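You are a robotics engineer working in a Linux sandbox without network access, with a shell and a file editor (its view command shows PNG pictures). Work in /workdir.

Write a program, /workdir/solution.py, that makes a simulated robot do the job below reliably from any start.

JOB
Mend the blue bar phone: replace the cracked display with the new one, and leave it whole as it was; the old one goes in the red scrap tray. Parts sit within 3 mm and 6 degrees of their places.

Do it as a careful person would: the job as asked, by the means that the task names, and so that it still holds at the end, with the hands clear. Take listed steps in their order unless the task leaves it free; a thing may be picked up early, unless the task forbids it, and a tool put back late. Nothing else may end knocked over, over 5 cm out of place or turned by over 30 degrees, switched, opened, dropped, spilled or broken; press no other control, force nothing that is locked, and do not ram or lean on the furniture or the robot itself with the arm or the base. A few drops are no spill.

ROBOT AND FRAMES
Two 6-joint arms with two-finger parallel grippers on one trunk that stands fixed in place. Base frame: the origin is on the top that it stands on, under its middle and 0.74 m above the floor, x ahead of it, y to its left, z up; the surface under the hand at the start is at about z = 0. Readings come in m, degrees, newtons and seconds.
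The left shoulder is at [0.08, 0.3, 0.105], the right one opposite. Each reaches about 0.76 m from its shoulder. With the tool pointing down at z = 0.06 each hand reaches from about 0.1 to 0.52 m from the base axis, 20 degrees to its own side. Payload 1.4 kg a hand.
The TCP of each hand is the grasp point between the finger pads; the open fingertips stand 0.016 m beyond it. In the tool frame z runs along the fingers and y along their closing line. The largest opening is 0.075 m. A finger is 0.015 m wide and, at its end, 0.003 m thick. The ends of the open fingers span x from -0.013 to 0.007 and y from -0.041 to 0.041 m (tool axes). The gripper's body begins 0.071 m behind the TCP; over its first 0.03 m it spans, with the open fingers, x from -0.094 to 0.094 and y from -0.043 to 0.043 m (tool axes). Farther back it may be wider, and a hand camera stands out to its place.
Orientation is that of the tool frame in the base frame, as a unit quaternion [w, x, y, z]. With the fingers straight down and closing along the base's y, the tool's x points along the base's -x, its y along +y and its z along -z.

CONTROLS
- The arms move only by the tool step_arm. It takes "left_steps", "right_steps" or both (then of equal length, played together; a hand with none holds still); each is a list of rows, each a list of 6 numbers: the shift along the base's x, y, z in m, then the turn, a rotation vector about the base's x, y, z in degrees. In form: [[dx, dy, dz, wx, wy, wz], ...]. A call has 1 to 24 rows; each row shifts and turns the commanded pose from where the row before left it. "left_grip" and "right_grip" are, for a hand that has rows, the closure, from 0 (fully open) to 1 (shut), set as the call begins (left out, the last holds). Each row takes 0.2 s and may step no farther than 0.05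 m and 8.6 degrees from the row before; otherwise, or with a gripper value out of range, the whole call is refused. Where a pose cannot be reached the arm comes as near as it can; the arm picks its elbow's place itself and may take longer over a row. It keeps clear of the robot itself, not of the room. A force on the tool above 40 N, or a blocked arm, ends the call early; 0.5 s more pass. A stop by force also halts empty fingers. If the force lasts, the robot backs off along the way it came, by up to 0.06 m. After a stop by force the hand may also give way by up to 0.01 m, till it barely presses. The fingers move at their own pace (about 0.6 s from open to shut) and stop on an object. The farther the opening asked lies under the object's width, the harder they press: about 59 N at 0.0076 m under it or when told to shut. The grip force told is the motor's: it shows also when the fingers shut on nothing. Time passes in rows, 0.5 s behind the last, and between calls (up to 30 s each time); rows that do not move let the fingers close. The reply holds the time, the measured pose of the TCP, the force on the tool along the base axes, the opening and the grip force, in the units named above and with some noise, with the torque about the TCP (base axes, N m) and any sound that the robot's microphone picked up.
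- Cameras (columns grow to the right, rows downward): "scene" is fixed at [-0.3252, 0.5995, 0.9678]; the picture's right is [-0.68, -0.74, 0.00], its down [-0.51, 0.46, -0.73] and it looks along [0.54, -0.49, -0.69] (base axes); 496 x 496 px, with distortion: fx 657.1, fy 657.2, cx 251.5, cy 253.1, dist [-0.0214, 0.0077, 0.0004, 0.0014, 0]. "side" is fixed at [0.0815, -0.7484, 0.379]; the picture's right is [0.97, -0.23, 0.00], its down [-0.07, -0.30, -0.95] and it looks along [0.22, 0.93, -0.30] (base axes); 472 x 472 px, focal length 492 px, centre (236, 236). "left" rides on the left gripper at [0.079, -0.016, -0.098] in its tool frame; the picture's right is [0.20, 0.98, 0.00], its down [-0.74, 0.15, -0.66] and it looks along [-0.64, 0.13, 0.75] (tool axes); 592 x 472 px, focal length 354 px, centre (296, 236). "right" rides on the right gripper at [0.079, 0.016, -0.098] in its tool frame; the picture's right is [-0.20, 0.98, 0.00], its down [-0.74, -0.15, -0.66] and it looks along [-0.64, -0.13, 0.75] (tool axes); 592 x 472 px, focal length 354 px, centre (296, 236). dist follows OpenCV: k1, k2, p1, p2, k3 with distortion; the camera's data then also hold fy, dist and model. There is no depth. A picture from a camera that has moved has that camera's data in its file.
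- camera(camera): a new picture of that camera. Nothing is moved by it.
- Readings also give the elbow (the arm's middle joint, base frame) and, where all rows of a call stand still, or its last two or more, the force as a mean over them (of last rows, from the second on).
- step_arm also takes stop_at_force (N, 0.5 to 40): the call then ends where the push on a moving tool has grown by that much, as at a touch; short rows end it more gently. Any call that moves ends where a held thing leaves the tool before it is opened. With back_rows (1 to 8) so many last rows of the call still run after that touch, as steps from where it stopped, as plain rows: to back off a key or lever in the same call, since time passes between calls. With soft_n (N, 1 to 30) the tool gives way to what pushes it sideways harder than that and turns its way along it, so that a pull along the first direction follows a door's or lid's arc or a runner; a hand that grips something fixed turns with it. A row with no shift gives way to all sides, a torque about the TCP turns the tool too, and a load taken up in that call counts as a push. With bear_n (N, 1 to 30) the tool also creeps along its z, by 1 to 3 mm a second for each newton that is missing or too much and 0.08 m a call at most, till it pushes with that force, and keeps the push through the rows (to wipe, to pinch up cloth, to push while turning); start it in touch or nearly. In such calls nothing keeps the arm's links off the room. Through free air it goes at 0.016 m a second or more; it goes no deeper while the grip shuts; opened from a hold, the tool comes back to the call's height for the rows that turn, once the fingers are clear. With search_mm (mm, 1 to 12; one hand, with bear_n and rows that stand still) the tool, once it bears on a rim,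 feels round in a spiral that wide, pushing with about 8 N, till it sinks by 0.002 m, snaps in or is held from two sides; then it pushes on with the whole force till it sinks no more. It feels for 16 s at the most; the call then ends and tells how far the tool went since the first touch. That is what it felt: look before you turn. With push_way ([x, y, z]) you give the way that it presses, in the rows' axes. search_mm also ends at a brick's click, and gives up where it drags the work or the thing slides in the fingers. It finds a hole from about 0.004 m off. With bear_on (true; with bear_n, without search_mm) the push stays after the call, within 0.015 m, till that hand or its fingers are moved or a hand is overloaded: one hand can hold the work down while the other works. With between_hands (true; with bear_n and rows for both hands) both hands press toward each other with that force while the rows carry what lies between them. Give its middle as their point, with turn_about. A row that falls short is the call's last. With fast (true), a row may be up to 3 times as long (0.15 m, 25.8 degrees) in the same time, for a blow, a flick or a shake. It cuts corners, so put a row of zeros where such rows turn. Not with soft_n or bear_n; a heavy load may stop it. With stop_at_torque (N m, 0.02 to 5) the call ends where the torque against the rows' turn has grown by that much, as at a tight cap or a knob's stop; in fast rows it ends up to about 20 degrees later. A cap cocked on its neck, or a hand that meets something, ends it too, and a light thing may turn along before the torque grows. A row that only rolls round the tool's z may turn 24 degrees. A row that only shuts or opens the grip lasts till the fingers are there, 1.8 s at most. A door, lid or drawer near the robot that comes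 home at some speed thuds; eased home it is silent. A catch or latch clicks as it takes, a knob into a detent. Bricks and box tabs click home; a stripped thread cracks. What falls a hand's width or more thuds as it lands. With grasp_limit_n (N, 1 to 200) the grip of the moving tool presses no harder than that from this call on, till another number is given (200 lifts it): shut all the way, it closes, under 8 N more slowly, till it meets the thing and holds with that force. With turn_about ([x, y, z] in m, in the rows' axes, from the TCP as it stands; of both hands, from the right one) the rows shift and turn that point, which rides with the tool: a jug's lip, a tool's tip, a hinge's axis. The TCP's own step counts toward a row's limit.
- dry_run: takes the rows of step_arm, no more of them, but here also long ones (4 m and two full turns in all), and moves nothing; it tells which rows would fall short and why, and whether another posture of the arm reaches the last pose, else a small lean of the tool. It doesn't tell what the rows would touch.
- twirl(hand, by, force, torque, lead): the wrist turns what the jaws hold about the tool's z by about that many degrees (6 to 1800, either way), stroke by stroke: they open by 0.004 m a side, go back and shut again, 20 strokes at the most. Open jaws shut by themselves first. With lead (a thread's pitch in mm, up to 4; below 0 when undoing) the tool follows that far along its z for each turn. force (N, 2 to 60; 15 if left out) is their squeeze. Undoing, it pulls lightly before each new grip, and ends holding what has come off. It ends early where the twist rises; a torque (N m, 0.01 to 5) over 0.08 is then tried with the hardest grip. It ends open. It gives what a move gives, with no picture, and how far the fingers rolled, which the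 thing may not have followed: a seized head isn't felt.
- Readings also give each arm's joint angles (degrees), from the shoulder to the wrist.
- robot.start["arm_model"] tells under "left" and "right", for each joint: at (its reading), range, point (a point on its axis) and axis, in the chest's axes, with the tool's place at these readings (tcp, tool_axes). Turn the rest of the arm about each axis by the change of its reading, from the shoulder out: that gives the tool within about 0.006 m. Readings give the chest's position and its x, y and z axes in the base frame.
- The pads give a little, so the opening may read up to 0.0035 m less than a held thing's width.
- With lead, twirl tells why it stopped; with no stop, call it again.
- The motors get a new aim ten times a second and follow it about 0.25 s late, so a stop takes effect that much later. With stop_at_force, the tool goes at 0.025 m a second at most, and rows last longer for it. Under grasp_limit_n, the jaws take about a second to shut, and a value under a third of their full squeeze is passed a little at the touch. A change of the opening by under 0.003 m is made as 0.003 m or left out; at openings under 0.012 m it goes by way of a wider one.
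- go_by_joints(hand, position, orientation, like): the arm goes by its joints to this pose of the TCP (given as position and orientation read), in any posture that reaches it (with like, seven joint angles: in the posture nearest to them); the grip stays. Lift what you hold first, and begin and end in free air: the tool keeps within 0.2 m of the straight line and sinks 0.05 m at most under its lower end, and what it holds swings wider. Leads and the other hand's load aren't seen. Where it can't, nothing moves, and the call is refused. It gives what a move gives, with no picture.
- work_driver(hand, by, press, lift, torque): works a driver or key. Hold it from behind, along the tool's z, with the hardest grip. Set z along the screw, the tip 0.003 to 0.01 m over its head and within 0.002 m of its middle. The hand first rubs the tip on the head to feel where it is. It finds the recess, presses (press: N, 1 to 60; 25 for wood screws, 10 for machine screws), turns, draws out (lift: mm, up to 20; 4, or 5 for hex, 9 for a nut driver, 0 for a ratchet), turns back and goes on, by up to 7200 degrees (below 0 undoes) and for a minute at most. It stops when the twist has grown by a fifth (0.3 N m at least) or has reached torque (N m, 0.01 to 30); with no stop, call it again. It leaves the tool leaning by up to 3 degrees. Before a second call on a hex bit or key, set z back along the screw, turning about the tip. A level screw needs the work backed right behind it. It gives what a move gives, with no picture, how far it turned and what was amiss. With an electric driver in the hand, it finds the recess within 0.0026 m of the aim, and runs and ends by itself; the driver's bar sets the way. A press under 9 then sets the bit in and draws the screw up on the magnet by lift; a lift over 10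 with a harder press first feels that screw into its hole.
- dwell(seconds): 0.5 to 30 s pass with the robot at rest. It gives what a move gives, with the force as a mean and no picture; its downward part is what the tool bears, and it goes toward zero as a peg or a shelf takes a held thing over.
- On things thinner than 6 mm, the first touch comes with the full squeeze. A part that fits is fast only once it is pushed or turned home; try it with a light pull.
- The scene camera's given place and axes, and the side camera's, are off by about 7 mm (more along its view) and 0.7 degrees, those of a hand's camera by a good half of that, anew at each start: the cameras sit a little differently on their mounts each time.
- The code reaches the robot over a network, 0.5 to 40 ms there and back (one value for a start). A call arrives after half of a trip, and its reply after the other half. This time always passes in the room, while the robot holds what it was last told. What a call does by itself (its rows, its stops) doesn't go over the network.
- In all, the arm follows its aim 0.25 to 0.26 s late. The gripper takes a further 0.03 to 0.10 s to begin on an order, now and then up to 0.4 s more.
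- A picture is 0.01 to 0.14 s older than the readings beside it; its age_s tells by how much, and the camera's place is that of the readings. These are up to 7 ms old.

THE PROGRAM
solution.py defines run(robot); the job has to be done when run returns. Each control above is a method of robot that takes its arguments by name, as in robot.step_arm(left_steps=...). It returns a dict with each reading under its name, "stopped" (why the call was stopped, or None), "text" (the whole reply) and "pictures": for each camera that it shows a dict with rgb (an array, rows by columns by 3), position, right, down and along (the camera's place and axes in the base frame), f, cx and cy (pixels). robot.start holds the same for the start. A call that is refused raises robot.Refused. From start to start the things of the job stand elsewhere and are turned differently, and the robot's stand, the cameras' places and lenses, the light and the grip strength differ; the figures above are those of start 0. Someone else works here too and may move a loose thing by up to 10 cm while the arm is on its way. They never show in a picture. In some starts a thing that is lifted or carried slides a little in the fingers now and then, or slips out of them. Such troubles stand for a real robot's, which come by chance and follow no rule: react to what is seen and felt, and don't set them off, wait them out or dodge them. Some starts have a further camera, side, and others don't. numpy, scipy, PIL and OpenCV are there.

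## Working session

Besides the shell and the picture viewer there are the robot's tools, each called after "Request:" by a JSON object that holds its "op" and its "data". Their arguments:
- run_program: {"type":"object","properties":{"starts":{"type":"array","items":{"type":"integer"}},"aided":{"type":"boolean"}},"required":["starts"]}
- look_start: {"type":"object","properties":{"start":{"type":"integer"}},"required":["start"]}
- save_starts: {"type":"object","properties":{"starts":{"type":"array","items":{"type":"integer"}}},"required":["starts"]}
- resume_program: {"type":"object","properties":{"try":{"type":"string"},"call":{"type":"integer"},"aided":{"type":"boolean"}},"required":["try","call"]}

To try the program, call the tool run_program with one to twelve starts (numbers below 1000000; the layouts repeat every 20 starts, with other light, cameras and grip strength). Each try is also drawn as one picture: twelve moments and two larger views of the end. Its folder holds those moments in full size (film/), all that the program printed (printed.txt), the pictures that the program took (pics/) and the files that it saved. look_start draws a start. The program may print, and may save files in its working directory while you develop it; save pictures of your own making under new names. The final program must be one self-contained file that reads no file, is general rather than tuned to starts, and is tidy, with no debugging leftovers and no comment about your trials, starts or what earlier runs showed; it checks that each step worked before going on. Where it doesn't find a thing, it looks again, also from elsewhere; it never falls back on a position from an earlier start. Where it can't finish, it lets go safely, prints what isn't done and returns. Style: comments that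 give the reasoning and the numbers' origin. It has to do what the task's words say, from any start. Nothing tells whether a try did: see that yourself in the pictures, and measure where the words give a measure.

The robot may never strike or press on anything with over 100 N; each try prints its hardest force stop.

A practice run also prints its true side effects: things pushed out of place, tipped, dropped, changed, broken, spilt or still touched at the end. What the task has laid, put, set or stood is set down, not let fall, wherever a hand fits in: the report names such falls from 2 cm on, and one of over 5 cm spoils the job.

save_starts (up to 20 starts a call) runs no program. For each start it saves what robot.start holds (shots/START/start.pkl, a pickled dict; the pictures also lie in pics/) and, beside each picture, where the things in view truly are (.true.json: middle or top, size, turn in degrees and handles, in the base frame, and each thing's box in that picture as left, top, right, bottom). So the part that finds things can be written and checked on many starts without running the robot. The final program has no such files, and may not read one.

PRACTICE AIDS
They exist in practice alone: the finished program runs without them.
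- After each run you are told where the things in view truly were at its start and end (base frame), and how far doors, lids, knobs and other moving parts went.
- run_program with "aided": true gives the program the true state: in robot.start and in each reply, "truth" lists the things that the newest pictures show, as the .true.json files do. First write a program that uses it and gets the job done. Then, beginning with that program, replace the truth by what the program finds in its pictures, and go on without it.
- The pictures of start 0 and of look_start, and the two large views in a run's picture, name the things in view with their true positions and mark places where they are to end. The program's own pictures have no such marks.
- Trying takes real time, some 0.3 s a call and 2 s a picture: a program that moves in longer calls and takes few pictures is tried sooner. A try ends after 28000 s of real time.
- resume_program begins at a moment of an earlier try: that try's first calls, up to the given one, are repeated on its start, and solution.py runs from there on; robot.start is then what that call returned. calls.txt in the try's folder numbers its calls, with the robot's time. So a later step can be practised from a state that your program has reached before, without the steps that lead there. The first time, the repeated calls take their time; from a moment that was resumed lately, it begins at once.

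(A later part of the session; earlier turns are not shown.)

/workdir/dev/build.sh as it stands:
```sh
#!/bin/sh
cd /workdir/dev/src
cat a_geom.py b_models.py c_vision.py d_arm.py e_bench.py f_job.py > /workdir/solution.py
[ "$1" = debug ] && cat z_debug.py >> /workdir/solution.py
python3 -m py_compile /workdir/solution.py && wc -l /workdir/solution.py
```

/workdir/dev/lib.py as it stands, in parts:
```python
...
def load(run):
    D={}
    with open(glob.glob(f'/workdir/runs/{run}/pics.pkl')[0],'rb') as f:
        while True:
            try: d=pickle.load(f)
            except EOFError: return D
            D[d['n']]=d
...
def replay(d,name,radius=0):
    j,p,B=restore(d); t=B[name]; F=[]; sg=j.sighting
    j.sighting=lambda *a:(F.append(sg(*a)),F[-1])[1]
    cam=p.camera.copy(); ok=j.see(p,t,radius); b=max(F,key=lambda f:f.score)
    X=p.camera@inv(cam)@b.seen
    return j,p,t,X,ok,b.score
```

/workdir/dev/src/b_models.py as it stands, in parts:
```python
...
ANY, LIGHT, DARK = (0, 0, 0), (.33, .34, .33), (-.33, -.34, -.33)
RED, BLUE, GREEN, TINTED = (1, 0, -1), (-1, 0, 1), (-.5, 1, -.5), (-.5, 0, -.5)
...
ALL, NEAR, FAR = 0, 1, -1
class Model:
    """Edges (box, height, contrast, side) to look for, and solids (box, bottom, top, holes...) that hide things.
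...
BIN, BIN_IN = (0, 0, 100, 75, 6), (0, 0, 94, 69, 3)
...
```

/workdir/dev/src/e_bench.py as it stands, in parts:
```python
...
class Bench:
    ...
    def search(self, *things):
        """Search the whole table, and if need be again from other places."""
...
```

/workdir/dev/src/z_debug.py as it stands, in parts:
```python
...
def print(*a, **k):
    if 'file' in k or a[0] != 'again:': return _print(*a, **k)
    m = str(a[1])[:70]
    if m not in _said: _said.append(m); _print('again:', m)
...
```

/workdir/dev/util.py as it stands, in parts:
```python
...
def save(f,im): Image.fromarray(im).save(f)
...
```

```bash
cd /workdir/dev; cat src/f_job.py src/z_debug.py
```

```text
# ---------------------------------------------------------------- the job

class Job(Bench):
    """Moves the parts, one step at a time; after each step the next is chosen from where the parts then are."""

    def __init__(self, robot):
        super().__init__(robot)
        self.setbacks = []          # arms and tool poses at which something has gone wrong

    # ------------------------------------------------------------ planning

    def spots(self, part, yaws):
        """Bare places on the table where a part can be laid, as (cost, pose), the best first."""
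        middle, cells, cell = MAP
        points = grid(middle, cells, cell)
        taken = self.clutter / self.evidence
        for box, T in [(solid[0], pose()) for solid in ROBOT] + [(t.model.box, t.pose) for t in self.others(part)]:
            taken[outside(box, apply(inv(T), points)) < 3] = 100
        # No farther out than the phone, where the arms reach well and the leaflets are not in the way.
        way = points - self.phone.pose[:3, 3]
        detour = norm(way, axis=2) / 150 + np.maximum(190 - points[..., 0], 0) / 40 + 100 * (way[..., 0] > 12)
        spots = []
        for yaw in yaws:
            around = outside(part.model.box, apply(pose(yaw=-yaw), grid(np.zeros(3), 61, cell))) < 14   # for fingers
            cost = cv2.filter2D(taken, -1, around / around.sum()) * 30 + detour
            best = (cost == cv2.erode(cost, np.ones((13, 13)))) & (cost < 12)
            spots += [(c, pose(*p, yaw)) for c, p in zip(cost[best], points[best])]
        return sorted(spots, key=lambda spot: spot[0])

    def goals(self, part, destination):
        """The poses that the part may have at its destination, as (cost, pose)."""
        if destination is self.phone:
            return [(0, self.phone.pose @ part.seat)]
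        if destination is self.tray:                        # its floor is 4 mm thick
            return [(abs(x) / 20, self.tray.pose @ pose(x, 0, 4, yaw))
                    for x in (0, -15, 15) for yaw in range(0, 360, 30)]
        yaw = bearing(part.pose[:3, 0])
        return sorted(((cost + abs(turn) / 45, T) for turn in (0, -30, 30, -60, 60, -90, 90)
                       for cost, T in self.spots(part, [yaw + turn])), key=lambda goal: goal[0])[:30]

    def holds(self, part):
        """The ways to hold a part, as (cost, arm, tool pose in the part's frame). Leaning the tool adds reach."""
        holds = []
        for arm, turn, lean in itertools.product(self.arms, part.turns, (0, -10, 10, -20, 20)):
            corner = 5 * np.sin(np.radians(abs(lean)))      # the fingertip is 10 mm wide, so a corner dips
            grasp = pose(z=corner) @ pose(*part.pinch, turn, lean) @ DOWN @ pose(z=-TIP)
            holds.append(((lean / 10) ** 2, arm, grasp))
        return holds

    def usable(self, holds, part, T):
        """Those of the holds with which the part can be had at the pose T, the cheapest first, with that cost added."""
        options = []
        for cost, arm, grasp in holds:
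            tool = T @ grasp
            if abs(arm.heading(tool)[1]) < 118 and 130 < apart(tool, arm.foot) < 550:
                setbacks = sum(arm is other and norm(minus(tool, X)) < 15 for other, X in self.setbacks)
                options.append((cost + arm.strain(tool) + 2 * setbacks, arm, grasp))
        for cost, arm, grasp in sorted(options, key=lambda option: option[0]):
            tool, spare = T @ grasp, 1 if part.base is arm else 4       # a plan must not fail by a hair once begun
            tips = apply(tool, np.concatenate(arm.fingers(FINGER + [0, 2, 0], part.width(grasp) + 8)))
            if tips[:, 2].min() > 0 and self.gap(tips, part) > 0 and self.gap(apply(tool, BODY), part) > spare * 2 \
                    and min(arm.slack(tool), arm.slack(pose(z=30) @ tool)) > spare:
                yield cost, arm, grasp

    def plan(self, part, destination):
        """The arm, the grasp, and where to take the part: to its destination, or if no grasp serves at both ends,
        to a place on the table where it can be taken afresh, by either hand."""
        every = self.holds(part)
        if part.base in self.arms:
            first = [(0, part.base, inv(part.local))]
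        else:
            first = list(self.usable(every, part, part.pose))
        goals, plans = self.goals(part, destination), []
        for extra, goal in goals:
            for cost, arm, grasp in itertools.islice(self.usable(first, part, goal), 1):
                plans.append((cost + extra, arm, grasp, destination, goal))
        if destination is not self.table and not any(plan[0] < 6 for plan in plans):
            last = [hold for _, goal in goals[:12] for hold in self.usable(every, part, goal)]
            for extra, spot in self.spots(part, range(0, 360, 30))[:150]:
                for (cost, arm, grasp), (rest, *_) in zip(self.usable(first, part, spot), self.usable(last, part, spot)):
                    plans.append((cost + extra / 2 + rest + 2, arm, grasp, self.table, spot))
                    break
        if not plans:
            raise Failure(f'the hands cannot bring the {part.name} to the {destination.name}')
        return min(plans, key=lambda plan: plan[0])[1:]

    # ------------------------------------------------------------ handling

    def lookout(self, arm, tool):
        """Above and short of a tool pose, from where the camera sees the place whole."""
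        return arm.eased(arm.drawn_in(tool, np.clip(apart(tool, arm.foot) - 170, 0, 30)) @ pose(z=-55))

    def must_see(self, picture, thing, radius=0):
        if not self.see(picture, thing, radius):
            thing.lost = thing.freedom is not FIXED and thing.freedom is not HELD
            raise Mishap(f'the {thing.name} is not where it was')

    def pick(self, arm, part, grasp):
        """Steer the fingers round a part, grip it and draw it up."""
        seated, planned, width = part.base is self.phone, part.pose, part.width(grasp)
        landmark = self.phone if seated else part
        self.travel(arm, self.lookout(arm, planned @ grasp))
        arm.grip(width + 14)
        self.must_see(arm.photo(), landmark, 0 if seated else 130)
        if norm(minus(part.pose, planned)) > 25:
            raise Mishap(f'the {part.name} has moved')
        arm.move(part.pose @ pose(z=part.model.top + 6) @ grasp, pace=12)
        self.must_see(arm.photo(), landmark)
        arm.move(part.pose @ pose(z=1) @ grasp, pace=6)
        for _ in range(3):
            arm.settle(part.pose @ grasp, .45)
            self.must_see(arm.photo(), landmark)
            if (abs(offset(arm.pose, part.pose @ grasp)) < [2, 1.5, .7, 2, 2, 2]).all():
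                break
        arm.grip(0, part.force)
        if abs(arm.width - width + .6) > 1.8:               # the pads give a little
            too_wide = arm.width > width
            part.pinch = np.add(part.pinch, [0, 0, .6 if too_wide else -.6])
            arm.grip(width + 14)
            raise Mishap(f'the fingers missed the {part.name}')
        arm.load, start = arm.width, arm.read
        part.put(arm, part.pose, HELD)
        # A part that is snapped in lets go at 7 to 15 N, and the arm gives about 1.5 mm for each newton.
        arm.lift(14, 4)
        while minus(arm.read, start)[2] < 8:
            if arm.lag < -55:
                raise Failure(f'the {part.name} does not come off')
            arm.lift(6, 3)
        self.must_see(arm.photo(), part)

    def carry(self, arm, part, goal):
        """Carry a part just high enough to pass over everything, so that it comes to no harm should it slip."""
        here, stop = arm.pose, goal @ inv(part.local)
        way = [here, pose(LANE, here[1, 3]), pose(LANE, stop[1, 3]), stop]
        points = np.concatenate([np.linspace(A[:3, 3], B[:3, 3], 20) for A, B in zip(way, way[1:])])
        reach = norm(part.model.box[2:4]) / 2 + 25
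        tops = [other.pose[2, 3] + max(solid[2] for solid in other.model.solids) for other in self.others(part)
                if outside(other.model.box, apply(inv(other.pose), points)).min() < reach]
        z = max(tops + [12]) + 10 + here[2, 3] - part.pose[2, 3]
        self.travel(arm, arm.eased(at_height(stop, z)), z)

    def release(self, arm, part):
        """Let go without a jolt, and draw back for a look."""
        arm.move(pose(z=-1) @ arm.pose, pace=4)
        part.put(self.table, part.pose, ASKEW)
        arm.grip(arm.width + 9)
        arm.lift(part.model.top + 10, 6)
        arm.move(self.lookout(arm, pose(z=-part.model.top - 10) @ arm.pose))
        return arm.photo()

    def lay(self, arm, part, support, goal):
        """Set a part down on the table or in the tray."""
        place = inv(support.pose) @ goal
        self.carry(arm, part, goal)
        picture = arm.photo()
        self.must_see(picture, part)
        if support is self.tray:
            self.must_see(picture, support, 130)
            if apart(support.pose @ place, goal) > 25 or abs(minus(support.pose @ place, goal)[5]) > 15:
                raise Mishap('the tray has moved')
            goal = support.pose @ place
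        arm.move(pose(z=7) @ goal @ inv(part.local), pace=6)
        arm.touch_down(goal @ inv(part.local), 2)
        if part.pose[2, 3] > goal[2, 3] + 10:
            raise Mishap(f'something is in the way of the {part.name}')
        picture = self.release(arm, part)
        if support is self.tray:
            self.must_see(picture, support)
        part.put(self.table, at_height(pose(*part.pose[:3, 3], bearing(part.pose[:3, 0])), goal[2, 3]), LEVEL)
        self.must_see(picture, part)

    def misfit(self, picture, part):
        """How far a part is from its seat, along the phone's axes."""
        self.must_see(picture, self.phone)
        self.must_see(picture, part)
        return offset(part.pose, self.phone.pose @ part.seat)

    def insert(self, arm, part):
        """Put a part into its seat. Display and cover have half a millimetre of play and nothing that guides them in,
        and friction bends each descent. But it bends it alike each time, so a miss tells how to aim the next."""
        seat = self.phone.pose @ part.seat
        self.carry(arm, part, seat)
        self.misfit(arm.photo(), part)
        height = part.hover + 4
        arm.move(pose(z=height) @ seat @ inv(part.local), pace=6)
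        self.misfit(arm.photo(), part)
        for aside in (0, 0, 0, -.4, .4, 0, -.7, .7, -1, 1):
            tool = seat @ pose(y=aside) @ inv(part.local)
            arm.settle(pose(z=height) @ tool, .6)
            arm.touch_down(tool, 1.3)
            miss = self.misfit(arm.photo(), part)
            if miss[2] < (3 if part.snaps else 1.9 - abs(miss[:2]).max()) and norm(miss[3:5]) < 2 and norm(miss[:2]) < 1.5:
                break
            arm.move(pose(z=height + 1) @ tool, pace=6)
        else:
            raise Mishap(f'the {part.name} does not go in')
        if part.snaps:
            arm.sounds = ''
            while 'snap' not in arm.sounds:
                if arm.force[2] > 33 or arm.lag > 60:
                    raise Mishap(f'the {part.name} does not snap in')
                arm.lift(-4, 2)
        miss = self.misfit(self.release(arm, part), part)
        if abs(miss[2]) > (1.8 if part.snaps else 1.4) or norm(miss[3:5]) > 2 or norm(miss[:2]) > 1.5:
            raise Mishap(f'the {part.name} does not sit right')
        part.put(self.phone, seat, FIXED)

    # ------------------------------------------------------------ the order of things

    def to_do(self):
        """The parts that are not yet where they next belong, each with that place."""
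        if not self.old.lost and self.old.base is self.table:
            inside = apply(inv(self.tray.pose), self.old.pose[:3, 3])
            if outside(BIN_IN, inside) < -17 and inside[2] < 9:
                self.old.put(self.tray, self.old.pose, FIXED)
        steps = [(self.frame, self.phone), (self.cover, self.phone)]
        if self.new.base is not self.phone:
            steps[:0] = [(self.cover, self.table), (self.frame, self.table), (self.old, self.tray),
                         (self.new, self.phone)]
        return [(part, place) for part, place in steps if part.base is not place or part.lost or part.freedom is ASKEW]

    def advance(self, part, destination):
        """One step toward having the part at its destination: find it, pick it up, or put it down."""
        held = next((other for other in self.parts if other.base in self.arms), None)
        if held and held.base.emptied:                      # it has slipped out, and lies somewhere below
            held.base.load = 0
            held.put(self.table, at_height(held.pose, 0), ASKEW)
            held.lost = True
            return
        if held and (held is not part or destination.lost):
            part, destination = held, self.table
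        for thing in (part, destination):
            if thing.lost:
                return self.inspect(thing, 140, 3) or self.search(thing)
        arm, grasp, support, goal = self.plan(part, destination)
        tool = (goal if held else part.pose) @ grasp
        try:
            if not held:
                self.pick(arm, part, grasp)
            elif support is self.phone:
                self.insert(arm, part)
            else:
                self.lay(arm, part, support, goal)
        except Mishap:
            if not arm.emptied:                             # a slip is chance; anything else may happen again
                self.setbacks.append((arm, tool))
            raise

    def mend(self):
        for picture in self.search(self.phone, self.new, self.tray):
            self.note(picture)
        for _ in range(50):                                 # twelve steps do it if nothing goes wrong
            steps = self.to_do()
            if not steps:
                return
            try:
                self.advance(*steps[0])
            except Mishap as mishap:
                print('again:', mishap)
        raise Failure('too many steps went wrong')

    def withdraw(self):
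        for arm in list(self.out):
            self.park(arm)


def run(robot):
    job = Job(robot)
    try:
        job.mend()
        print('done')
    except (Failure, Mishap, robot.Refused) as trouble:
        print('not done:', trouble)
    job.withdraw()


# ---- debug layer (never part of the final file)
import pickle, time, traceback
np.set_printoptions(suppress=True, linewidth=200, precision=1)
_L = open('log.txt', 'w'); _P = open('pics.pkl', 'wb'); _S = dict(n=0, calls=0, truth={}, clock=0, job=None, fits=[])
def log(*a): print('%4d %5.0f' % (_S['calls'], _S['clock']), *a, file=_L, flush=True)
def v(x, d=1): return '[' + ' '.join('%.*f' % (d, a) for a in x) + ']'
def tp(T): return '(%.0f %.0f %.1f y%.0f t%.1f)' % (*T[:3, 3], wrap(bearing(T[:3, 1]) - 90), np.degrees(np.arccos(min(1, abs(T[2, 2])))))
_NAMES = {'phone': 'rear housing', 'tray': 'red scrap tray', 'cover': 'blue front cover', 'frame': 'steel inner frame'}
def _tr(thing):
    t = _S['truth'].get(_NAMES.get(thing.name, thing.name))
    return '' if not t else 'true(%.0f %.0f %.0f y%.0f t%.0f)' % (t['centre'][0] * 1e3, t['centre'][1] * 1e3, t['foot_top_z'][0] * 1e3, wrap(t['yaw'] + 90), t['tilt'])
class _Robot:
    def __init__(s, r): s.r = r; s.start = r.start; s.Refused = r.Refused
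    def __getattr__(s, k):
        def f(**kw):
            _S['calls'] += 1; r = getattr(s.r, k)(**kw); _S['clock'] = r.get('clock', _S['clock'])
            for t in r.get('truth') or []:
                if 'centre' in t: _S['truth'][t['name']] = t
            odd = [l[:160] for l in r['text'].splitlines() if l.startswith('heard') or 'short by' in l]
            if odd or r.get('stopped'): log('   !!', r.get('stopped'), odd[:2])
            if k == 'camera': _S['n'] += 1; _S['data'] = r['pictures'][kw['camera']]
            return r
        return f
def _state():
    return {t.name: (t.pose, getattr(t.base, 'name', getattr(t.base, 'side', None)), t.freedom, t.lost) for t in _S['job'].things}
_pi = Picture.__init__
def _init(s, data, camera, arm=None):
    _pi(s, data, camera, arm); s.n = _S['n']
    if data is _S.get('data'):
        d = dict(n=s.n, pic=dict(data, rgb=cv2.imencode('.png', data['rgb'])[1]), state=_state(), truth=dict(_S['truth']), side='scene')
        if arm: d.update(side=arm.side, read=arm.read.copy(), error=arm.error.copy(), mount=arm.mount.copy(), width=arm.width)
        pickle.dump(d, _P); _P.flush()
Picture.__init__ = _init
_sg = Bench.sighting
def _sighting(s, *a):
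    r = _sg(s, *a); _S['fits'].append(r); return r
Bench.sighting = _sighting
_see = Bench.see
def _seen(s, picture, thing, *a, **k):
    _S['fits'] = []; e = picture.arm.error.copy(); ok = _see(s, picture, thing, *a, **k); F = _S['fits']
    b = max(F, key=lambda f: f.score); alt = max([f.score for f in F if norm(minus(f.seen, b.seen)) > 3] + [0])
    log('   #%d see %s %s %.2f/%.2f/%d' % (picture.n, thing.name[:7], 'ok' if ok else 'NO', b.score, alt, len(F)),
        *(('in hand', v(offset(thing.local, DOWN))) if thing.freedom is HELD else (tp(thing.pose), 'derr', v(picture.arm.error - e), _tr(thing))))
    return ok
Bench.see = _seen
def _wrap(cls, name, after=None):
    f = getattr(cls, name); static = isinstance(cls.__dict__[name], staticmethod)
    def d(x): return tp(x) if isinstance(x, np.ndarray) and x.shape == (4, 4) else getattr(x, 'name', getattr(x, 'side', '%.1f' % x if isinstance(x, (int, float)) else ''))
    def g(*a, **k):
        if not after: log(name, *map(d, a))
        r = f(*a, **k)
        if after: log('  ', name, after(r, *a))
        return r
    setattr(cls, name, staticmethod(g) if static else g)
for _n in ('pick', 'lay', 'insert'): _wrap(Job, _n)
for _n in ('inspect', 'tour', 'identify', 'park'): _wrap(Bench, _n)
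_wrap(Job, 'plan', lambda r, *a: '%s grasp%s -> %s %s' % (r[0].side, tp(r[1]), r[2].name, tp(r[3])))
_wrap(Job, 'misfit', lambda r, *a: v(r, 2))
_wrap(Arm, 'touch_down', lambda r, arm, T, *a: 'lag %.1f f %s miss %s' % (arm.lag, v(arm.force), v(minus(arm.pose, T))))
_wrap(Arm, 'grip', lambda r, arm, *a: '%s -> %.1f at %s' % (v(a), arm.width, tp(arm.pose)))
_wrap(Arm, 'settle', lambda r, arm, T, *a: v(minus(arm.pose, T)))
_wrap(Arm, 'calibrate', lambda r, arm, *a: '%s %s' % (arm.calibrated, v(arm.mount[:3, 3])))
_ji = Job.__init__
def _jinit(s, robot): _ji(s, robot); _S['job'] = s
Job.__init__ = _jinit
_mi = Mishap.__init__
def _minit(s, *a): _mi(s, *a); log('MISHAP', *a)
Mishap.__init__ = _minit
_run = run
_print = print; _said = []
def print(*a, **k):
    if 'file' in k or a[0] != 'again:': return _print(*a, **k)
    m = str(a[1])[:70]
    if m not in _said: _said.append(m); _print('again:', m)
def run(robot):
    t = time.time()
    try: _run(_Robot(robot))
    except Exception: log(traceback.format_exc()); print(traceback.format_exc()[-600:])
    print('calls %d pics %d clock %.0f cpu %.0f real %.0f' % (_S['calls'], _S['n'], _S['clock'], time.process_time(), time.time() - t))
    j = _S['job']; np.save('map.npy', j.clutter / j.evidence); _L.close(); _P.close()
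```

```bash
cd /workdir/dev; cat lib.py t8.py show.py; ls /workdir /workdir/runs 2>/dev/null | head -60; ./build.sh debug
```

```text
import pickle,glob,sys,os,time
from PIL import Image
for f in('a_geom','b_models','c_vision','d_arm','e_bench','f_job'): exec(open(f'/workdir/dev/src/{f}.py').read())
np.set_printoptions(suppress=True,linewidth=200,precision=1)
I=np.eye(4)
class FR:
    start=pickle.load(open('/workdir/shots/0/start.pkl','rb'))
    def camera(s,camera): return dict(pictures={camera:s.pic})
def load(run):
    D={}
    with open(glob.glob(f'/workdir/runs/{run}/pics.pkl')[0],'rb') as f:
        while True:
            try: d=pickle.load(f)
            except EOFError: return D
            D[d['n']]=d
def restore(d):
    """job and picture as they were when picture d was taken"""
    r=FR(); r.pic=dict(d['pic'],rgb=cv2.imdecode(d['pic']['rgb'],1)); j=Job(r)
    B={t.name:t for t in j.things+[j.table]}; B.update({a.side:a for a in j.arms})
    if d['side']!='scene':
        a=B[d['side']]; a.read,a.error,a.mount,a.width=d['read'],d['error'],d['mount'],d['width']; p=a.photo()
    else: p=Picture(r.pic,camera_pose(r.pic))
    for t in j.things:
        T,b,f,lost=d['state'][t.name]
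        if b: t.put(B[b],T,next(F for F in(FIXED,LEVEL,ASKEW,HELD) if F[2]==0 and f[2]==0 and (F[0]==0)==(f[0]==0) or (F==f).all()))
        t.lost=lost
    return j,p,B
def edges_of(j,p,t,T):
    return p.in_view([(t.model,I)]+[(q.model,q.local) for q in j.parts if q.base is t],T,[(o.model,o.pose) for o in j.others(t)])
def draw(p,sets,s=3,box=None,pad=25):
    uvs=[p.project(apply(T,e[:,:3])) for e,T in sets]
    if box is None: A=np.concatenate(uvs); box=np.r_[np.maximum(A.min(0)-pad,0),A.max(0)+pad].astype(int)
    l,t,r,b=box
    im=cv2.resize(p.rgb[t:b,l:r].clip(0,255).astype(np.uint8),None,fx=s,fy=s,interpolation=cv2.INTER_CUBIC)
    for (e,T),uv in zip(sets,uvs):
        if not len(e): continue
        f,a,w=p.trace(e,T,2); m=((uv-f)*a).sum(1)
        for (u,v),ok in zip(uv,(w>0)&(abs(m)<1)): cv2.circle(im,(int((u-l+.5)*s),int((v-t+.5)*s)),1,(0,255,0) if ok else (255,0,255),-1)
    return im
def mont(ims,cols,f='/tmp/m.png',size=None,labels=None):
    if size: ims=[cv2.resize(i,None,fx=size/max(i.shape),fy=size/max(i.shape),interpolation=cv2.INTER_AREA) for i in ims]
    h=max(i.shape[0] for i in ims); w=max(i.shape[1] for i in ims); M=np.zeros((h*((len(ims)+cols-1)//cols),w*cols,3),np.uint8)
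    for k,i in enumerate(ims):
        M[k//cols*h:k//cols*h+i.shape[0],k%cols*w:k%cols*w+i.shape[1]]=i
        if labels: cv2.putText(M,str(labels[k]),(k%cols*w+3,k//cols*h+14),0,.5,(255,255,0))
    Image.fromarray(M).save(f)
def replay(d,name,radius=0):
    j,p,B=restore(d); t=B[name]; F=[]; sg=j.sighting
    j.sighting=lambda *a:(F.append(sg(*a)),F[-1])[1]
    cam=p.camera.copy(); ok=j.see(p,t,radius); b=max(F,key=lambda f:f.score)
    X=p.camera@inv(cam)@b.seen
    return j,p,t,X,ok,b.score
# identification from the tour pictures: groups and their support
exec(open('/workdir/dev/lib.py').read())
from multiprocessing import Pool
def f(run):
    D=load(run); P=[]; j,_,B=restore(D[1]); T={}
    for n in range(1,16):
        d=D[n]
        if 'read' in d: d['mount']=next((e['mount'] for e in D.values() if e['n']>15 and e['side']==d['side']),d['mount'])
        P.append(restore(d)[1])
    T=D[16]['truth']; out=run
    for name,tn in(('phone','rear housing'),('new display',)*2,('tray','red scrap tray')):
        t=B[name]; found=[]
        for p in P:
            ahead=p.camera[:3,3]+230*unit(p.camera[:3,2]*[1,1,0]); found+=j.anywhere(p,t,*((ahead,250) if p.arm else (MAP[0],450)))
        found=[s for s in found if s.score>.5]; out+='\n  '+name[:5]; c=np.array(T[tn]['centre'][:2])*1e3
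        for k in range(3):
            if not found: break
            G=[[o for o in found if apart(a.true,o.true)<35] for a in found]; g=max(G,key=lambda g:sum((s.score-.5)**2 for s in g)); found=[s for s in found if not any(s is m for m in g)]
            b=max(g,key=lambda s:s.score); true=norm(b.true[:2,3]-c)<50
            out+=' | %s %.2f n%d max%.2f'%('TRUE' if true else str(b.true[:2,3].astype(int)),sum((s.score-.5)**2 for s in g),len(g),b.score)
            if true: t.put(j.table,b.true,LEVEL)
    return out
with Pool(2) as p:
    for o in p.imap(f,sys.argv[1:]): print(o)
# show.py cols size run:n:thing[:radius] ...   (size 0: whole picture)
exec(open('/workdir/dev/lib.py').read())
ims=[];L=[];C={}; size=int(sys.argv[2])
for a in sys.argv[3:]:
    run,n,*rest=a.split(':'); run=run.replace('s','_start'); D=C.setdefault(run,None) or load(run); C[run]=D
    if not rest: ims.append(cv2.imdecode(D[int(n)]['pic']['rgb'],1)); L.append(a); continue
    name={'old':'cracked display','new':'new display'}.get(rest[0],rest[0])
    j,p,t,X,ok,sc=replay(D[int(n)],name,int(rest[1]) if rest[1:] else 0); e=edges_of(j,p,t,X)
    ims.append(draw(p,[(e,X)],3) if size>0 else draw(p,[(e,X)],1,(0,0,592,472))); L.append('%s %.2f n%d'%(a,sc,len(e)))
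mont(ims,int(sys.argv[1]),size=abs(size) or None,labels=L)
/workdir:
__pycache__
dev
pics
runs
shots
solution.py
start0

/workdir/runs:
002_start0
003_start0
004_start0
005_start0
006_start0
007_start0
008_start0
009_start0
009_start3
010_start0
011_start0
012_start0
013_start0
014_start0
015_start5
016_start0
016_start1
016_start11
016_start15
016_start16
016_start17
016_start18
016_start2
016_start3
016_start4
016_start7
016_start8
017_start0
017_start1
018_start1
018_start13
018_start15
018_start16
018_start17
018_start2
018_start3
018_start4
018_start5
018_start7
019_start0
1169 /workdir/solution.py
```

View /workdir/start0/pics/000_scene.png

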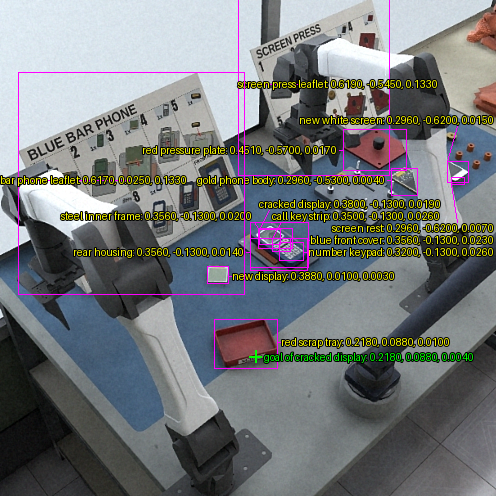

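```bash
cd /workdir/dev; python3 show.py 4 0 018s7:8 018s7:9 018s7:10 018s7:14 018s7:15 018s17:8 018s17:9 018s13:8 && python3 -c "
from PIL import Image
i=Image.open('/tmp/m.png'); i.resize((i.width*2//3,i.height*2//3)).save('/tmp/m.png')"
```

```text
(no output)
```

View /tmp/m.png

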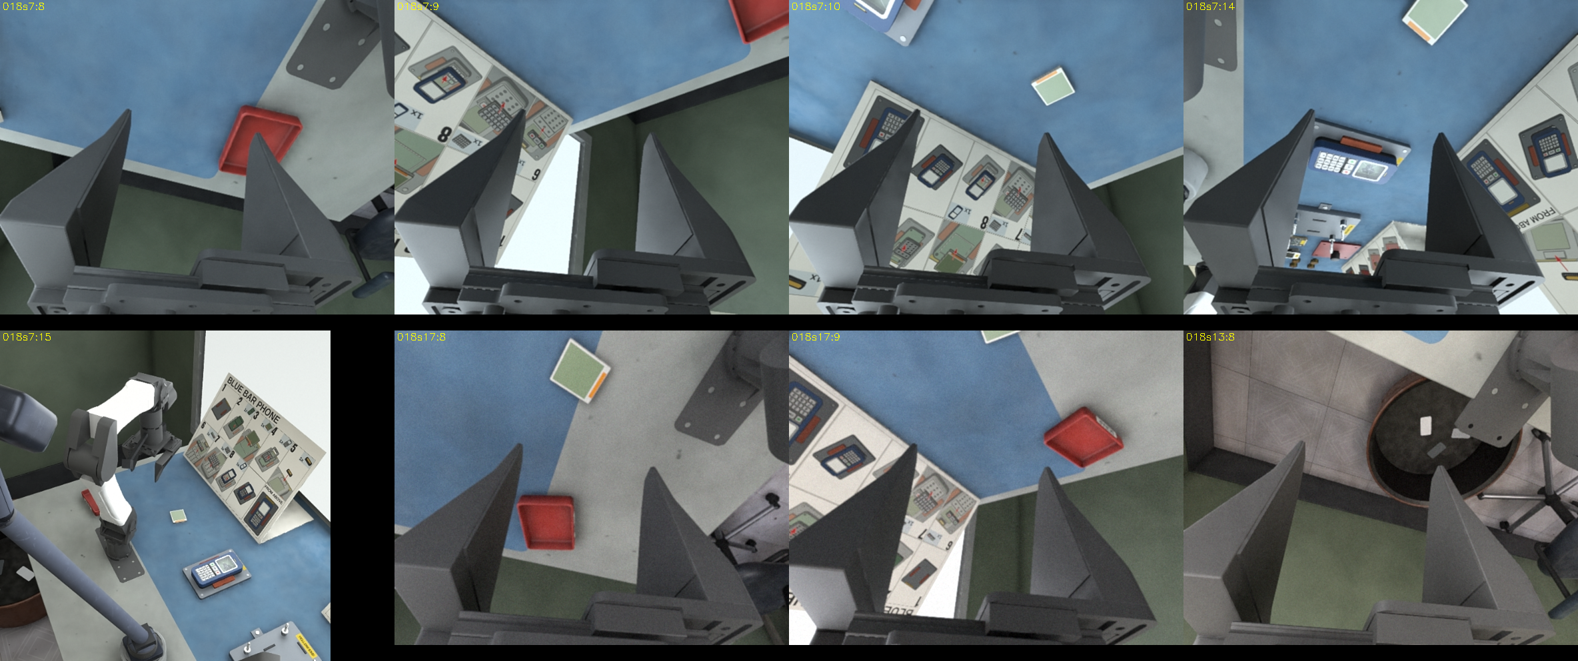

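```bash
cd /workdir/dev; grep -n "see tray" ../runs/018_start{2,3,4,5,15,16,17}/log.txt | cut -c1-190 | head -40
```

```text
../runs/018_start2/log.txt:18:  41   102    #18 see tray ok 0.99/0.00/1 (227 46 0.0 y-36 t0.0) derr [0.3 -0.0 -4.9 0.1 -0.2 0.0] true(221 41 0 y-126 t0)
../runs/018_start2/log.txt:70:  99   204    #37 see tray ok 0.98/0.00/1 (226 46 0.0 y-36 t0.0) derr [0.6 -0.5 0.8 -0.3 -0.3 -0.0] true(221 41 0 y-126 t0)
../runs/018_start2/log.txt:73: 107   214    #38 see tray ok 1.00/0.89/4 (226 46 0.0 y-36 t0.0) derr [-0.5 0.4 -5.0 0.3 0.2 -0.0] true(221 41 0 y-126 t0)
../runs/018_start3/log.txt:20:  43   110    #18 see tray ok 0.99/0.89/2 (228 331 0.0 y-67 t0.0) derr [-0.3 -2.1 -4.1 -1.8 0.7 0.5] true(231 332 0 y25 t0)
../runs/018_start3/log.txt:94: 130   280    #45 see tray ok 0.81/0.72/29 (225 340 0.0 y-68 t0.0) derr [-2.4 -0.4 -2.3 -0.2 1.5 -0.0] true(231 332 0 y25 t0)
../runs/018_start3/log.txt:97: 140   294    #46 see tray ok 0.83/0.79/25 (229 334 0.0 y-68 t0.0) derr [0.6 -3.4 6.8 -3.2 -0.9 0.4] true(231 332 0 y25 t0)
../runs/018_start4/log.txt:19:  44   111    #18 see tray ok 0.98/0.02/2 (274 240 0.0 y-72 t0.0) derr [0.4 -0.3 3.9 -0.3 -0.9 -0.3] true(266 245 0 y17 t0)
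../runs/018_start4/log.txt:97: 135   291    #47 see tray ok 0.88/0.88/29 (266 245 0.0 y-72 t0.0) derr [-1.1 1.2 0.9 0.8 0.5 -0.1] true(266 245 0 y17 t0)
../runs/018_start4/log.txt:100: 143   302    #48 see tray ok 0.92/0.91/25 (278 250 0.0 y-72 t0.0) derr [1.1 0.7 8.4 0.5 -0.9 -0.1] true(266 245 0 y17 t0)
../runs/018_start5/log.txt:22:  49   126    #19 see tray NO 0.00/0.00/17 (268 -99 0.0 y-178 t0.0) derr [0.0 0.0 0.0 0.0 0.0 0.0] true(263 144 0 y-28 t0)
../runs/018_start5/log.txt:25:  53   138    #20 see tray NO 0.28/0.00/29 (268 -99 0.0 y-178 t0.0) derr [0.0 0.0 0.0 0.0 0.0 0.0] true(263 144 0 y-28 t0)
../runs/018_start5/log.txt:27:  55   144    #21 see tray ok 0.96/0.01/2 (265 142 0.0 y-117 t0.0) derr [-0.0 0.4 -4.1 0.4 0.2 -0.2] true(263 144 0 y-28 t0)
../runs/018_start5/log.txt:78: 113   257    #39 see tray ok 0.89/0.86/29 (271 150 0.0 y-116 t0.0) derr [-0.8 -0.0 6.1 -0.5 0.5 0.1] true(263 144 0 y-28 t0)
../runs/018_start5/log.txt:81: 121   268    #40 see tray ok 0.93/0.87/25 (274 149 0.0 y-116 t0.0) derr [-0.3 -2.2 4.8 -1.5 0.3 0.0] true(263 144 0 y-28 t0)
../runs/018_start15/log.txt:18:  42   105    #18 see tray ok 0.94/0.93/29 (250 36 0.0 y-93 t0.0) derr [1.0 0.4 0.7 0.9 -1.2 0.0] true(249 31 0 y-5 t0)
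../runs/018_start15/log.txt:70:  99   206    #37 see tray NO 0.33/0.00/17 (250 36 0.0 y-93 t0.0) derr [0.0 0.0 0.0 0.0 0.0 0.0] true(249 31 0 y-5 t0)
../runs/018_start15/log.txt:80: 112   226    #40 see tray ok 0.95/0.74/2 (250 37 0.0 y-94 t0.0) derr [1.0 1.4 -0.6 1.3 -1.2 0.2] true(249 31 0 y-5 t0)
../runs/018_start15/log.txt:95: 127   256    #45 see tray ok 1.00/0.00/3 (167 29 0.0 y-92 t0.0) derr [0.3 2.2 -3.7 1.3 -0.0 0.1] true(249 31 0 y-5 t0)
../runs/018_start15/log.txt:100: 129   258    #46 see tray ok 0.94/0.90/17 (258 28 0.0 y-97 t0.0) derr [-0.2 -3.6 4.2 -2.3 -0.2 0.0] true(249 31 0 y-5 t0)
../runs/018_start15/log.txt:105: 131   262    #47 see tray ok 1.00/0.90/16 (165 18 0.0 y-92 t0.0) derr [0.2 1.1 -0.4 0.4 -0.1 -0.0] true(249 31 0 y-5 t0)
../runs/018_start15/log.txt:110: 133   266    #48 see tray ok 0.96/0.02/8 (257 32 0.0 y-97 t0.0) derr [-0.8 1.9 -0.1 1.1 0.3 0.0] true(249 31 0 y-5 t0)
../runs/018_start15/log.txt:115: 135   269    #49 see tray ok 0.95/0.92/6 (250 36 0.0 y-97 t0.0) derr [-2.3 -0.2 -0.1 -0.2 1.5 -0.0] true(249 31 0 y-5 t0)
../runs/018_start15/log.txt:118: 143   280    #50 see tray ok 0.99/0.00/1 (253 35 0.0 y-97 t0.0) derr [1.4 -0.4 0.9 -0.4 -1.0 0.1] true(249 31 0 y-5 t0)
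../runs/018_start16/log.txt:20:  46   114    #18 see tray ok 0.97/0.58/2 (193 163 0.0 y-22 t0.0) derr [0.3 -0.4 -0.0 -0.2 -0.3 0.1] true(192 153 0 y-110 t0)
../runs/018_start16/log.txt:77: 111   231    #39 see tray ok 1.00/0.01/2 (193 154 0.0 y-22 t0.0) derr [-0.8 0.7 0.2 0.2 0.5 0.1] true(192 153 0 y-110 t0)
../runs/018_start16/log.txt:80: 119   241    #40 see tray ok 1.00/0.00/1 (192 153 0.0 y-21 t0.0) derr [-0.5 -0.1 0.5 -0.1 0.4 0.0] true(192 153 0 y-110 t0)
../runs/018_start17/log.txt:18:  43   108    #18 see tray ok 0.80/0.77/29 (178 603 0.0 y-70 t0.0) derr [0.7 0.5 -2.8 -0.1 -0.5 0.2] true(185 592 0 y19 t0)
../runs/018_start17/log.txt:74: 105   230    #39 see tray ok 0.96/0.93/19 (173 608 0.0 y-70 t0.0) derr [2.8 -0.1 5.8 -0.0 -1.7 0.0] true(185 592 0 y19 t0)
../runs/018_start17/log.txt:77: 113   242    #40 see tray ok 0.98/0.75/2 (177 605 0.0 y-71 t0.0) derr [-0.6 0.3 -0.4 0.2 0.4 -0.0] true(186 592 0 y19 t0)
```

```bash
cd /workdir/dev; python3 show.py 4 400 018s2:18:tray 018s3:45:tray 018s3:46:tray 018s4:48:tray 018s5:39:tray 018s15:45:tray:130 018s17:18:tray 018s16:39:tray; sed -n 68,120p ../runs/018_start15/log.txt | cut -c1-170
```

```text
  96   200 lay  right cracked display tray (250 36 4.0 y57 t0.0)
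  99   206    #37 see cracked ok 0.99/0.00/1 in hand [-1.0 0.1 -18.3 -0.4 0.7 0.3]
  99   206    #37 see tray NO 0.33/0.00/17 (250 36 0.0 y-93 t0.0) derr [0.0 0.0 0.0 0.0 0.0 0.0] true(249 31 0 y-5 t0)
  99   206 MISHAP the tray is not where it was
  99   206    plan right grasp(1 -0 18.3 y-0 t0.8) -> table (343 35 0.0 y57 t0.0)
  99   206 lay  right cracked display table (343 35 0.0 y57 t0.0)
 101   210    #38 see cracked ok 1.00/0.00/1 in hand [-1.0 0.1 -18.4 -0.5 0.6 0.1]
 104   215    touch_down lag 7.7 f [1.9 1.7 2.6]
 106   218    grip [47.9] -> 48.1 at (344 37 21.3 y56 t1.3)
 109   221    #39 see cracked ok 1.00/0.00/1 (344 36 0.0 y56 t0.0) derr [0.1 0.7 -2.8 0.5 -0.1 0.0] true(349 36 0 y56 t0)
 109   221 inspect  tray 140.0 3.0
 111   226    grip [75.0] -> 75.1 at (190 -68 134.5 y60 t0.2)
 112   226    #40 see tray ok 0.95/0.74/2 (250 37 0.0 y-94 t0.0) derr [1.0 1.4 -0.6 1.3 -1.2 0.2] true(249 31 0 y-5 t0)
 112   226    plan left grasp(0 0 18.9 y-90 t0.0) -> tray (250 37 4.0 y26 t0.0)
 112   226 pick  left cracked display (0 0 18.9 y-90 t0.0)
 112   226 park  right
 117   242    grip [57.9] -> 58.1 at (321 57 74.3 y-34 t0.2)
 118   242    #41 see cracked ok 1.00/0.24/2 (353 38 0.0 y54 t0.0) derr [1.4 -0.4 -1.1 -0.2 -1.1 0.0] true(349 36 0 y56 t0)
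 119   246    settled [-0.9 0.6 -1.3 0.2 0.1 -0.0]
 120   246    #42 see cracked ok 0.98/0.00/1 (353 38 0.0 y54 t0.0) derr [0.1 0.4 -0.2 0.2 -0.1 -0.0] true(349 36 0 y56 t0)
 121   248    settled [-0.1 0.3 -0.0 0.2 0.1 -0.0]
 122   248    #43 see cracked ok 0.97/0.00/1 (353 38 0.0 y54 t0.0) derr [0.2 -0.1 0.0 -0.0 -0.1 -0.0] true(349 36 0 y56 t0)
 123   251    grip [0.0 22.0] -> 42.9 at (353 38 19.1 y-36 t0.2)
 125   252    #44 see cracked ok 0.98/0.00/1 in hand [-0.3 -0.3 -18.9 -0.4 0.2 89.9]
 125   252    plan left grasp(0 -0 18.9 y-90 t0.4) -> tray (250 37 4.0 y26 t0.0)
 125   252 lay  left cracked display tray (250 37 4.0 y26 t0.0)
 127   256    #45 see cracked ok 0.98/0.00/1 in hand [-0.3 -0.3 -18.9 -0.2 0.2 89.9]
 127   256    #45 see tray ok 1.00/0.00/3 (167 29 0.0 y-92 t0.0) derr [0.3 2.2 -3.7 1.3 -0.0 0.1] true(249 31 0 y-5 t0)
 127   256 MISHAP the tray has moved
 127   256    plan left grasp(0 -0 18.9 y-90 t0.2) -> tray (167 29 4.0 y28 t0.0)
 127   256 lay  left cracked display tray (167 29 4.0 y28 t0.0)
 129   258    #46 see cracked ok 0.89/0.28/25 in hand [-0.2 -0.3 -19.0 0.1 0.0 90.0]
 129   258    #46 see tray ok 0.94/0.90/17 (258 28 0.0 y-97 t0.0) derr [-0.2 -3.6 4.2 -2.3 -0.2 0.0] true(249 31 0 y-5 t0)
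 129   258 MISHAP the tray has moved
 129   258    plan left grasp(0 -0 19.0 y-90 t0.1) -> tray (258 28 4.0 y53 t0.0)
 129   258 lay  left cracked display tray (258 28 4.0 y53 t0.0)
 131   262    #47 see cracked ok 0.98/0.00/1 in hand [-0.4 -0.3 -18.8 -0.5 0.4 89.9]
 131   262    #47 see tray ok 1.00/0.90/16 (165 18 0.0 y-92 t0.0) derr [0.2 1.1 -0.4 0.4 -0.1 -0.0] true(249 31 0 y-5 t0)
 131   262 MISHAP the tray has moved
 131   262    plan left grasp(0 -0 18.8 y-90 t0.5) -> tray (165 18 4.0 y58 t0.0)
 131   262 lay  left cracked display tray (165 18 4.0 y58 t0.0)
 133   266    #48 see cracked ok 0.97/0.00/1 in hand [-0.2 -0.3 -19.0 -0.1 0.3 90.0]
 133   266    #48 see tray ok 0.96/0.02/8 (257 32 0.0 y-97 t0.0) derr [-0.8 1.9 -0.1 1.1 0.3 0.0] true(249 31 0 y-5 t0)
 133   266 MISHAP the tray has moved
 133   266    plan left grasp(0 -0 19.0 y-90 t0.3) -> tray (257 32 4.0 y83 t0.0)
 133   266 lay  left cracked display tray (257 32 4.0 y83 t0.0)
 135   269    #49 see cracked ok 0.97/0.00/1 in hand [-0.3 -0.3 -19.0 -0.2 0.0 89.9]
 135   269    #49 see tray ok 0.95/0.92/6 (250 36 0.0 y-97 t0.0) derr [-2.3 -0.2 -0.1 -0.2 1.5 -0.0] true(249 31 0 y-5 t0)
 138   274    touch_down lag 5.2 f [0.3 -1.3 3.6]
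 140   277    grip [51.9] -> 52.1 at (251 35 23.3 y-7 t0.5)
 143   280    #50 see tray ok 0.99/0.00/1 (253 35 0.0 y-97 t0.0) derr [1.4 -0.4 0.9 -0.4 -1.0 0.1] true(249 31 0 y-5 t0)
 143   280    #50 see cracked ok 1.00/0.00/1 (252 34 4.0 y83 t0.0) derr [-0.1 -0.3 -0.4 -0.2 -0.1 -0.0] true(250 31 4 y85 t0)
 143   280    plan right grasp(3 -0 19.5 y-180 t10.0) -> table (148 2 0.0 y-60 t0.0)
```

View /tmp/m.png

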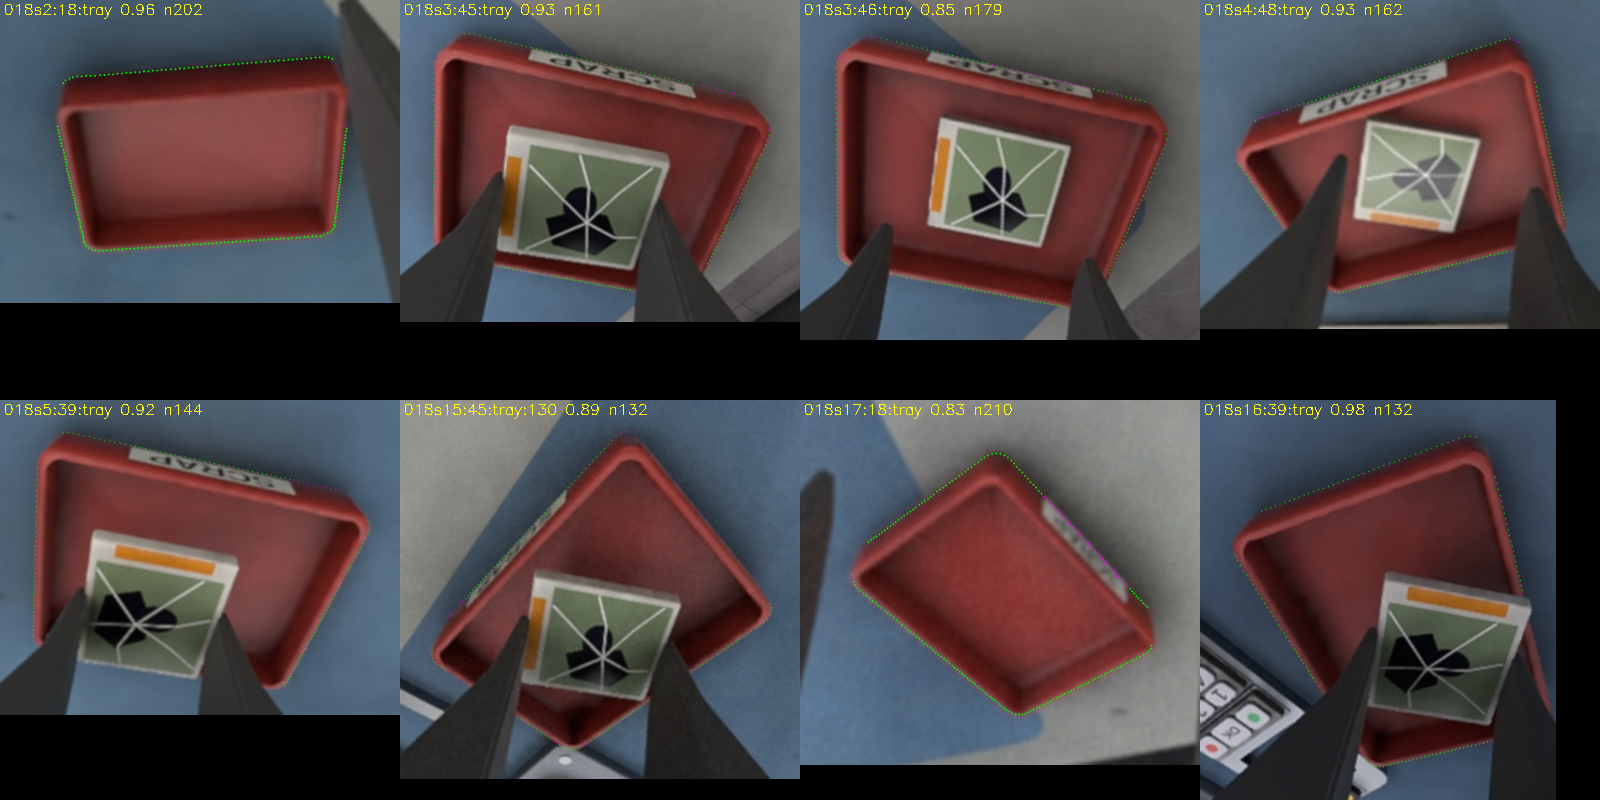

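```bash
cd /workdir/dev; cat > t9.py <<'EOF'
exec(open('/workdir/dev/lib.py').read())
import re
C=[]
for r in sorted(glob.glob('/workdir/runs/018_start*')):
    run=r.split('/')[-1]; D=load(run)
    for l in open(r+'/log.txt'):
        m=re.search(r'#(\d+) see tray ok .*\((-?\d+) (-?\d+) 0.0 y.*true\((-?\d+) (-?\d+)',l)
        if m and abs(int(m[2])-int(m[4]))+abs(int(m[3])-int(m[5]))<30: C.append((run,D[int(m[1])]))
print(len(C))
for o,w,rad,c in [((100,75),None,0,0),((100,75),3,3,DARK),((100,75),3.5,2.5,DARK),((100,75),4,2,DARK),((100,75),4.5,2,DARK),((101,76),4,2,DARK),((101,76),4.5,2,DARK),((100,75),4,2,ANY)]:
    B=(0,0,*o,6); E=[(B,20,RED,FAR),(B,0,RED,NEAR)]
    if w: E.append(((0,0,o[0]-2*w,o[1]-2*w,rad),20,c,ALL))
    TRAY=Model(20,E,[(B,0,20,BIN_IN)]); S=[];Z=[]
    for run,d in C:
        j,p,t,X,ok,sc=replay(d,'tray',130); S.append(sc); Z.append(p.arm.error[2]-d['error'][2])
    print(o,w,'score mean %.3f min %.2f  dz mean %.1f sd %.1f'%(np.mean(S),min(S),np.mean(Z),np.std(Z)))
EOF
python3 t9.py; python3 - <<'EOF'
import glob,cv2,numpy as np
ims=[cv2.resize(cv2.imread(f),(248,248),interpolation=cv2.INTER_AREA) for k in range(20) for f in glob.glob(f'/workdir/shots/{k}/pics/*scene.png')[:1]]
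print(len(ims))
cv2.imwrite('/tmp/m.png',np.vstack([np.hstack(ims[i:i+5]) for i in range(0,20,5)]))
EOF
```

```text
24
(100, 75) None score mean 0.936 min 0.83  dz mean -0.2 sd 5.7
(100, 75) 3 score mean 0.780 min 0.67  dz mean 0.8 sd 5.9
(100, 75) 3.5 score mean 0.646 min 0.51  dz mean 0.4 sd 4.1
(100, 75) 4 score mean 0.554 min 0.48  dz mean 0.0 sd 0.0
(100, 75) 4.5 score mean 0.570 min 0.48  dz mean 0.0 sd 0.2
(101, 76) 4 score mean 0.578 min 0.47  dz mean 0.4 sd 1.3
(101, 76) 4.5 score mean 0.579 min 0.48  dz mean 0.1 sd 0.5
(100, 75) 4 score mean 0.592 min 0.45  dz mean 0.3 sd 2.7
20
```

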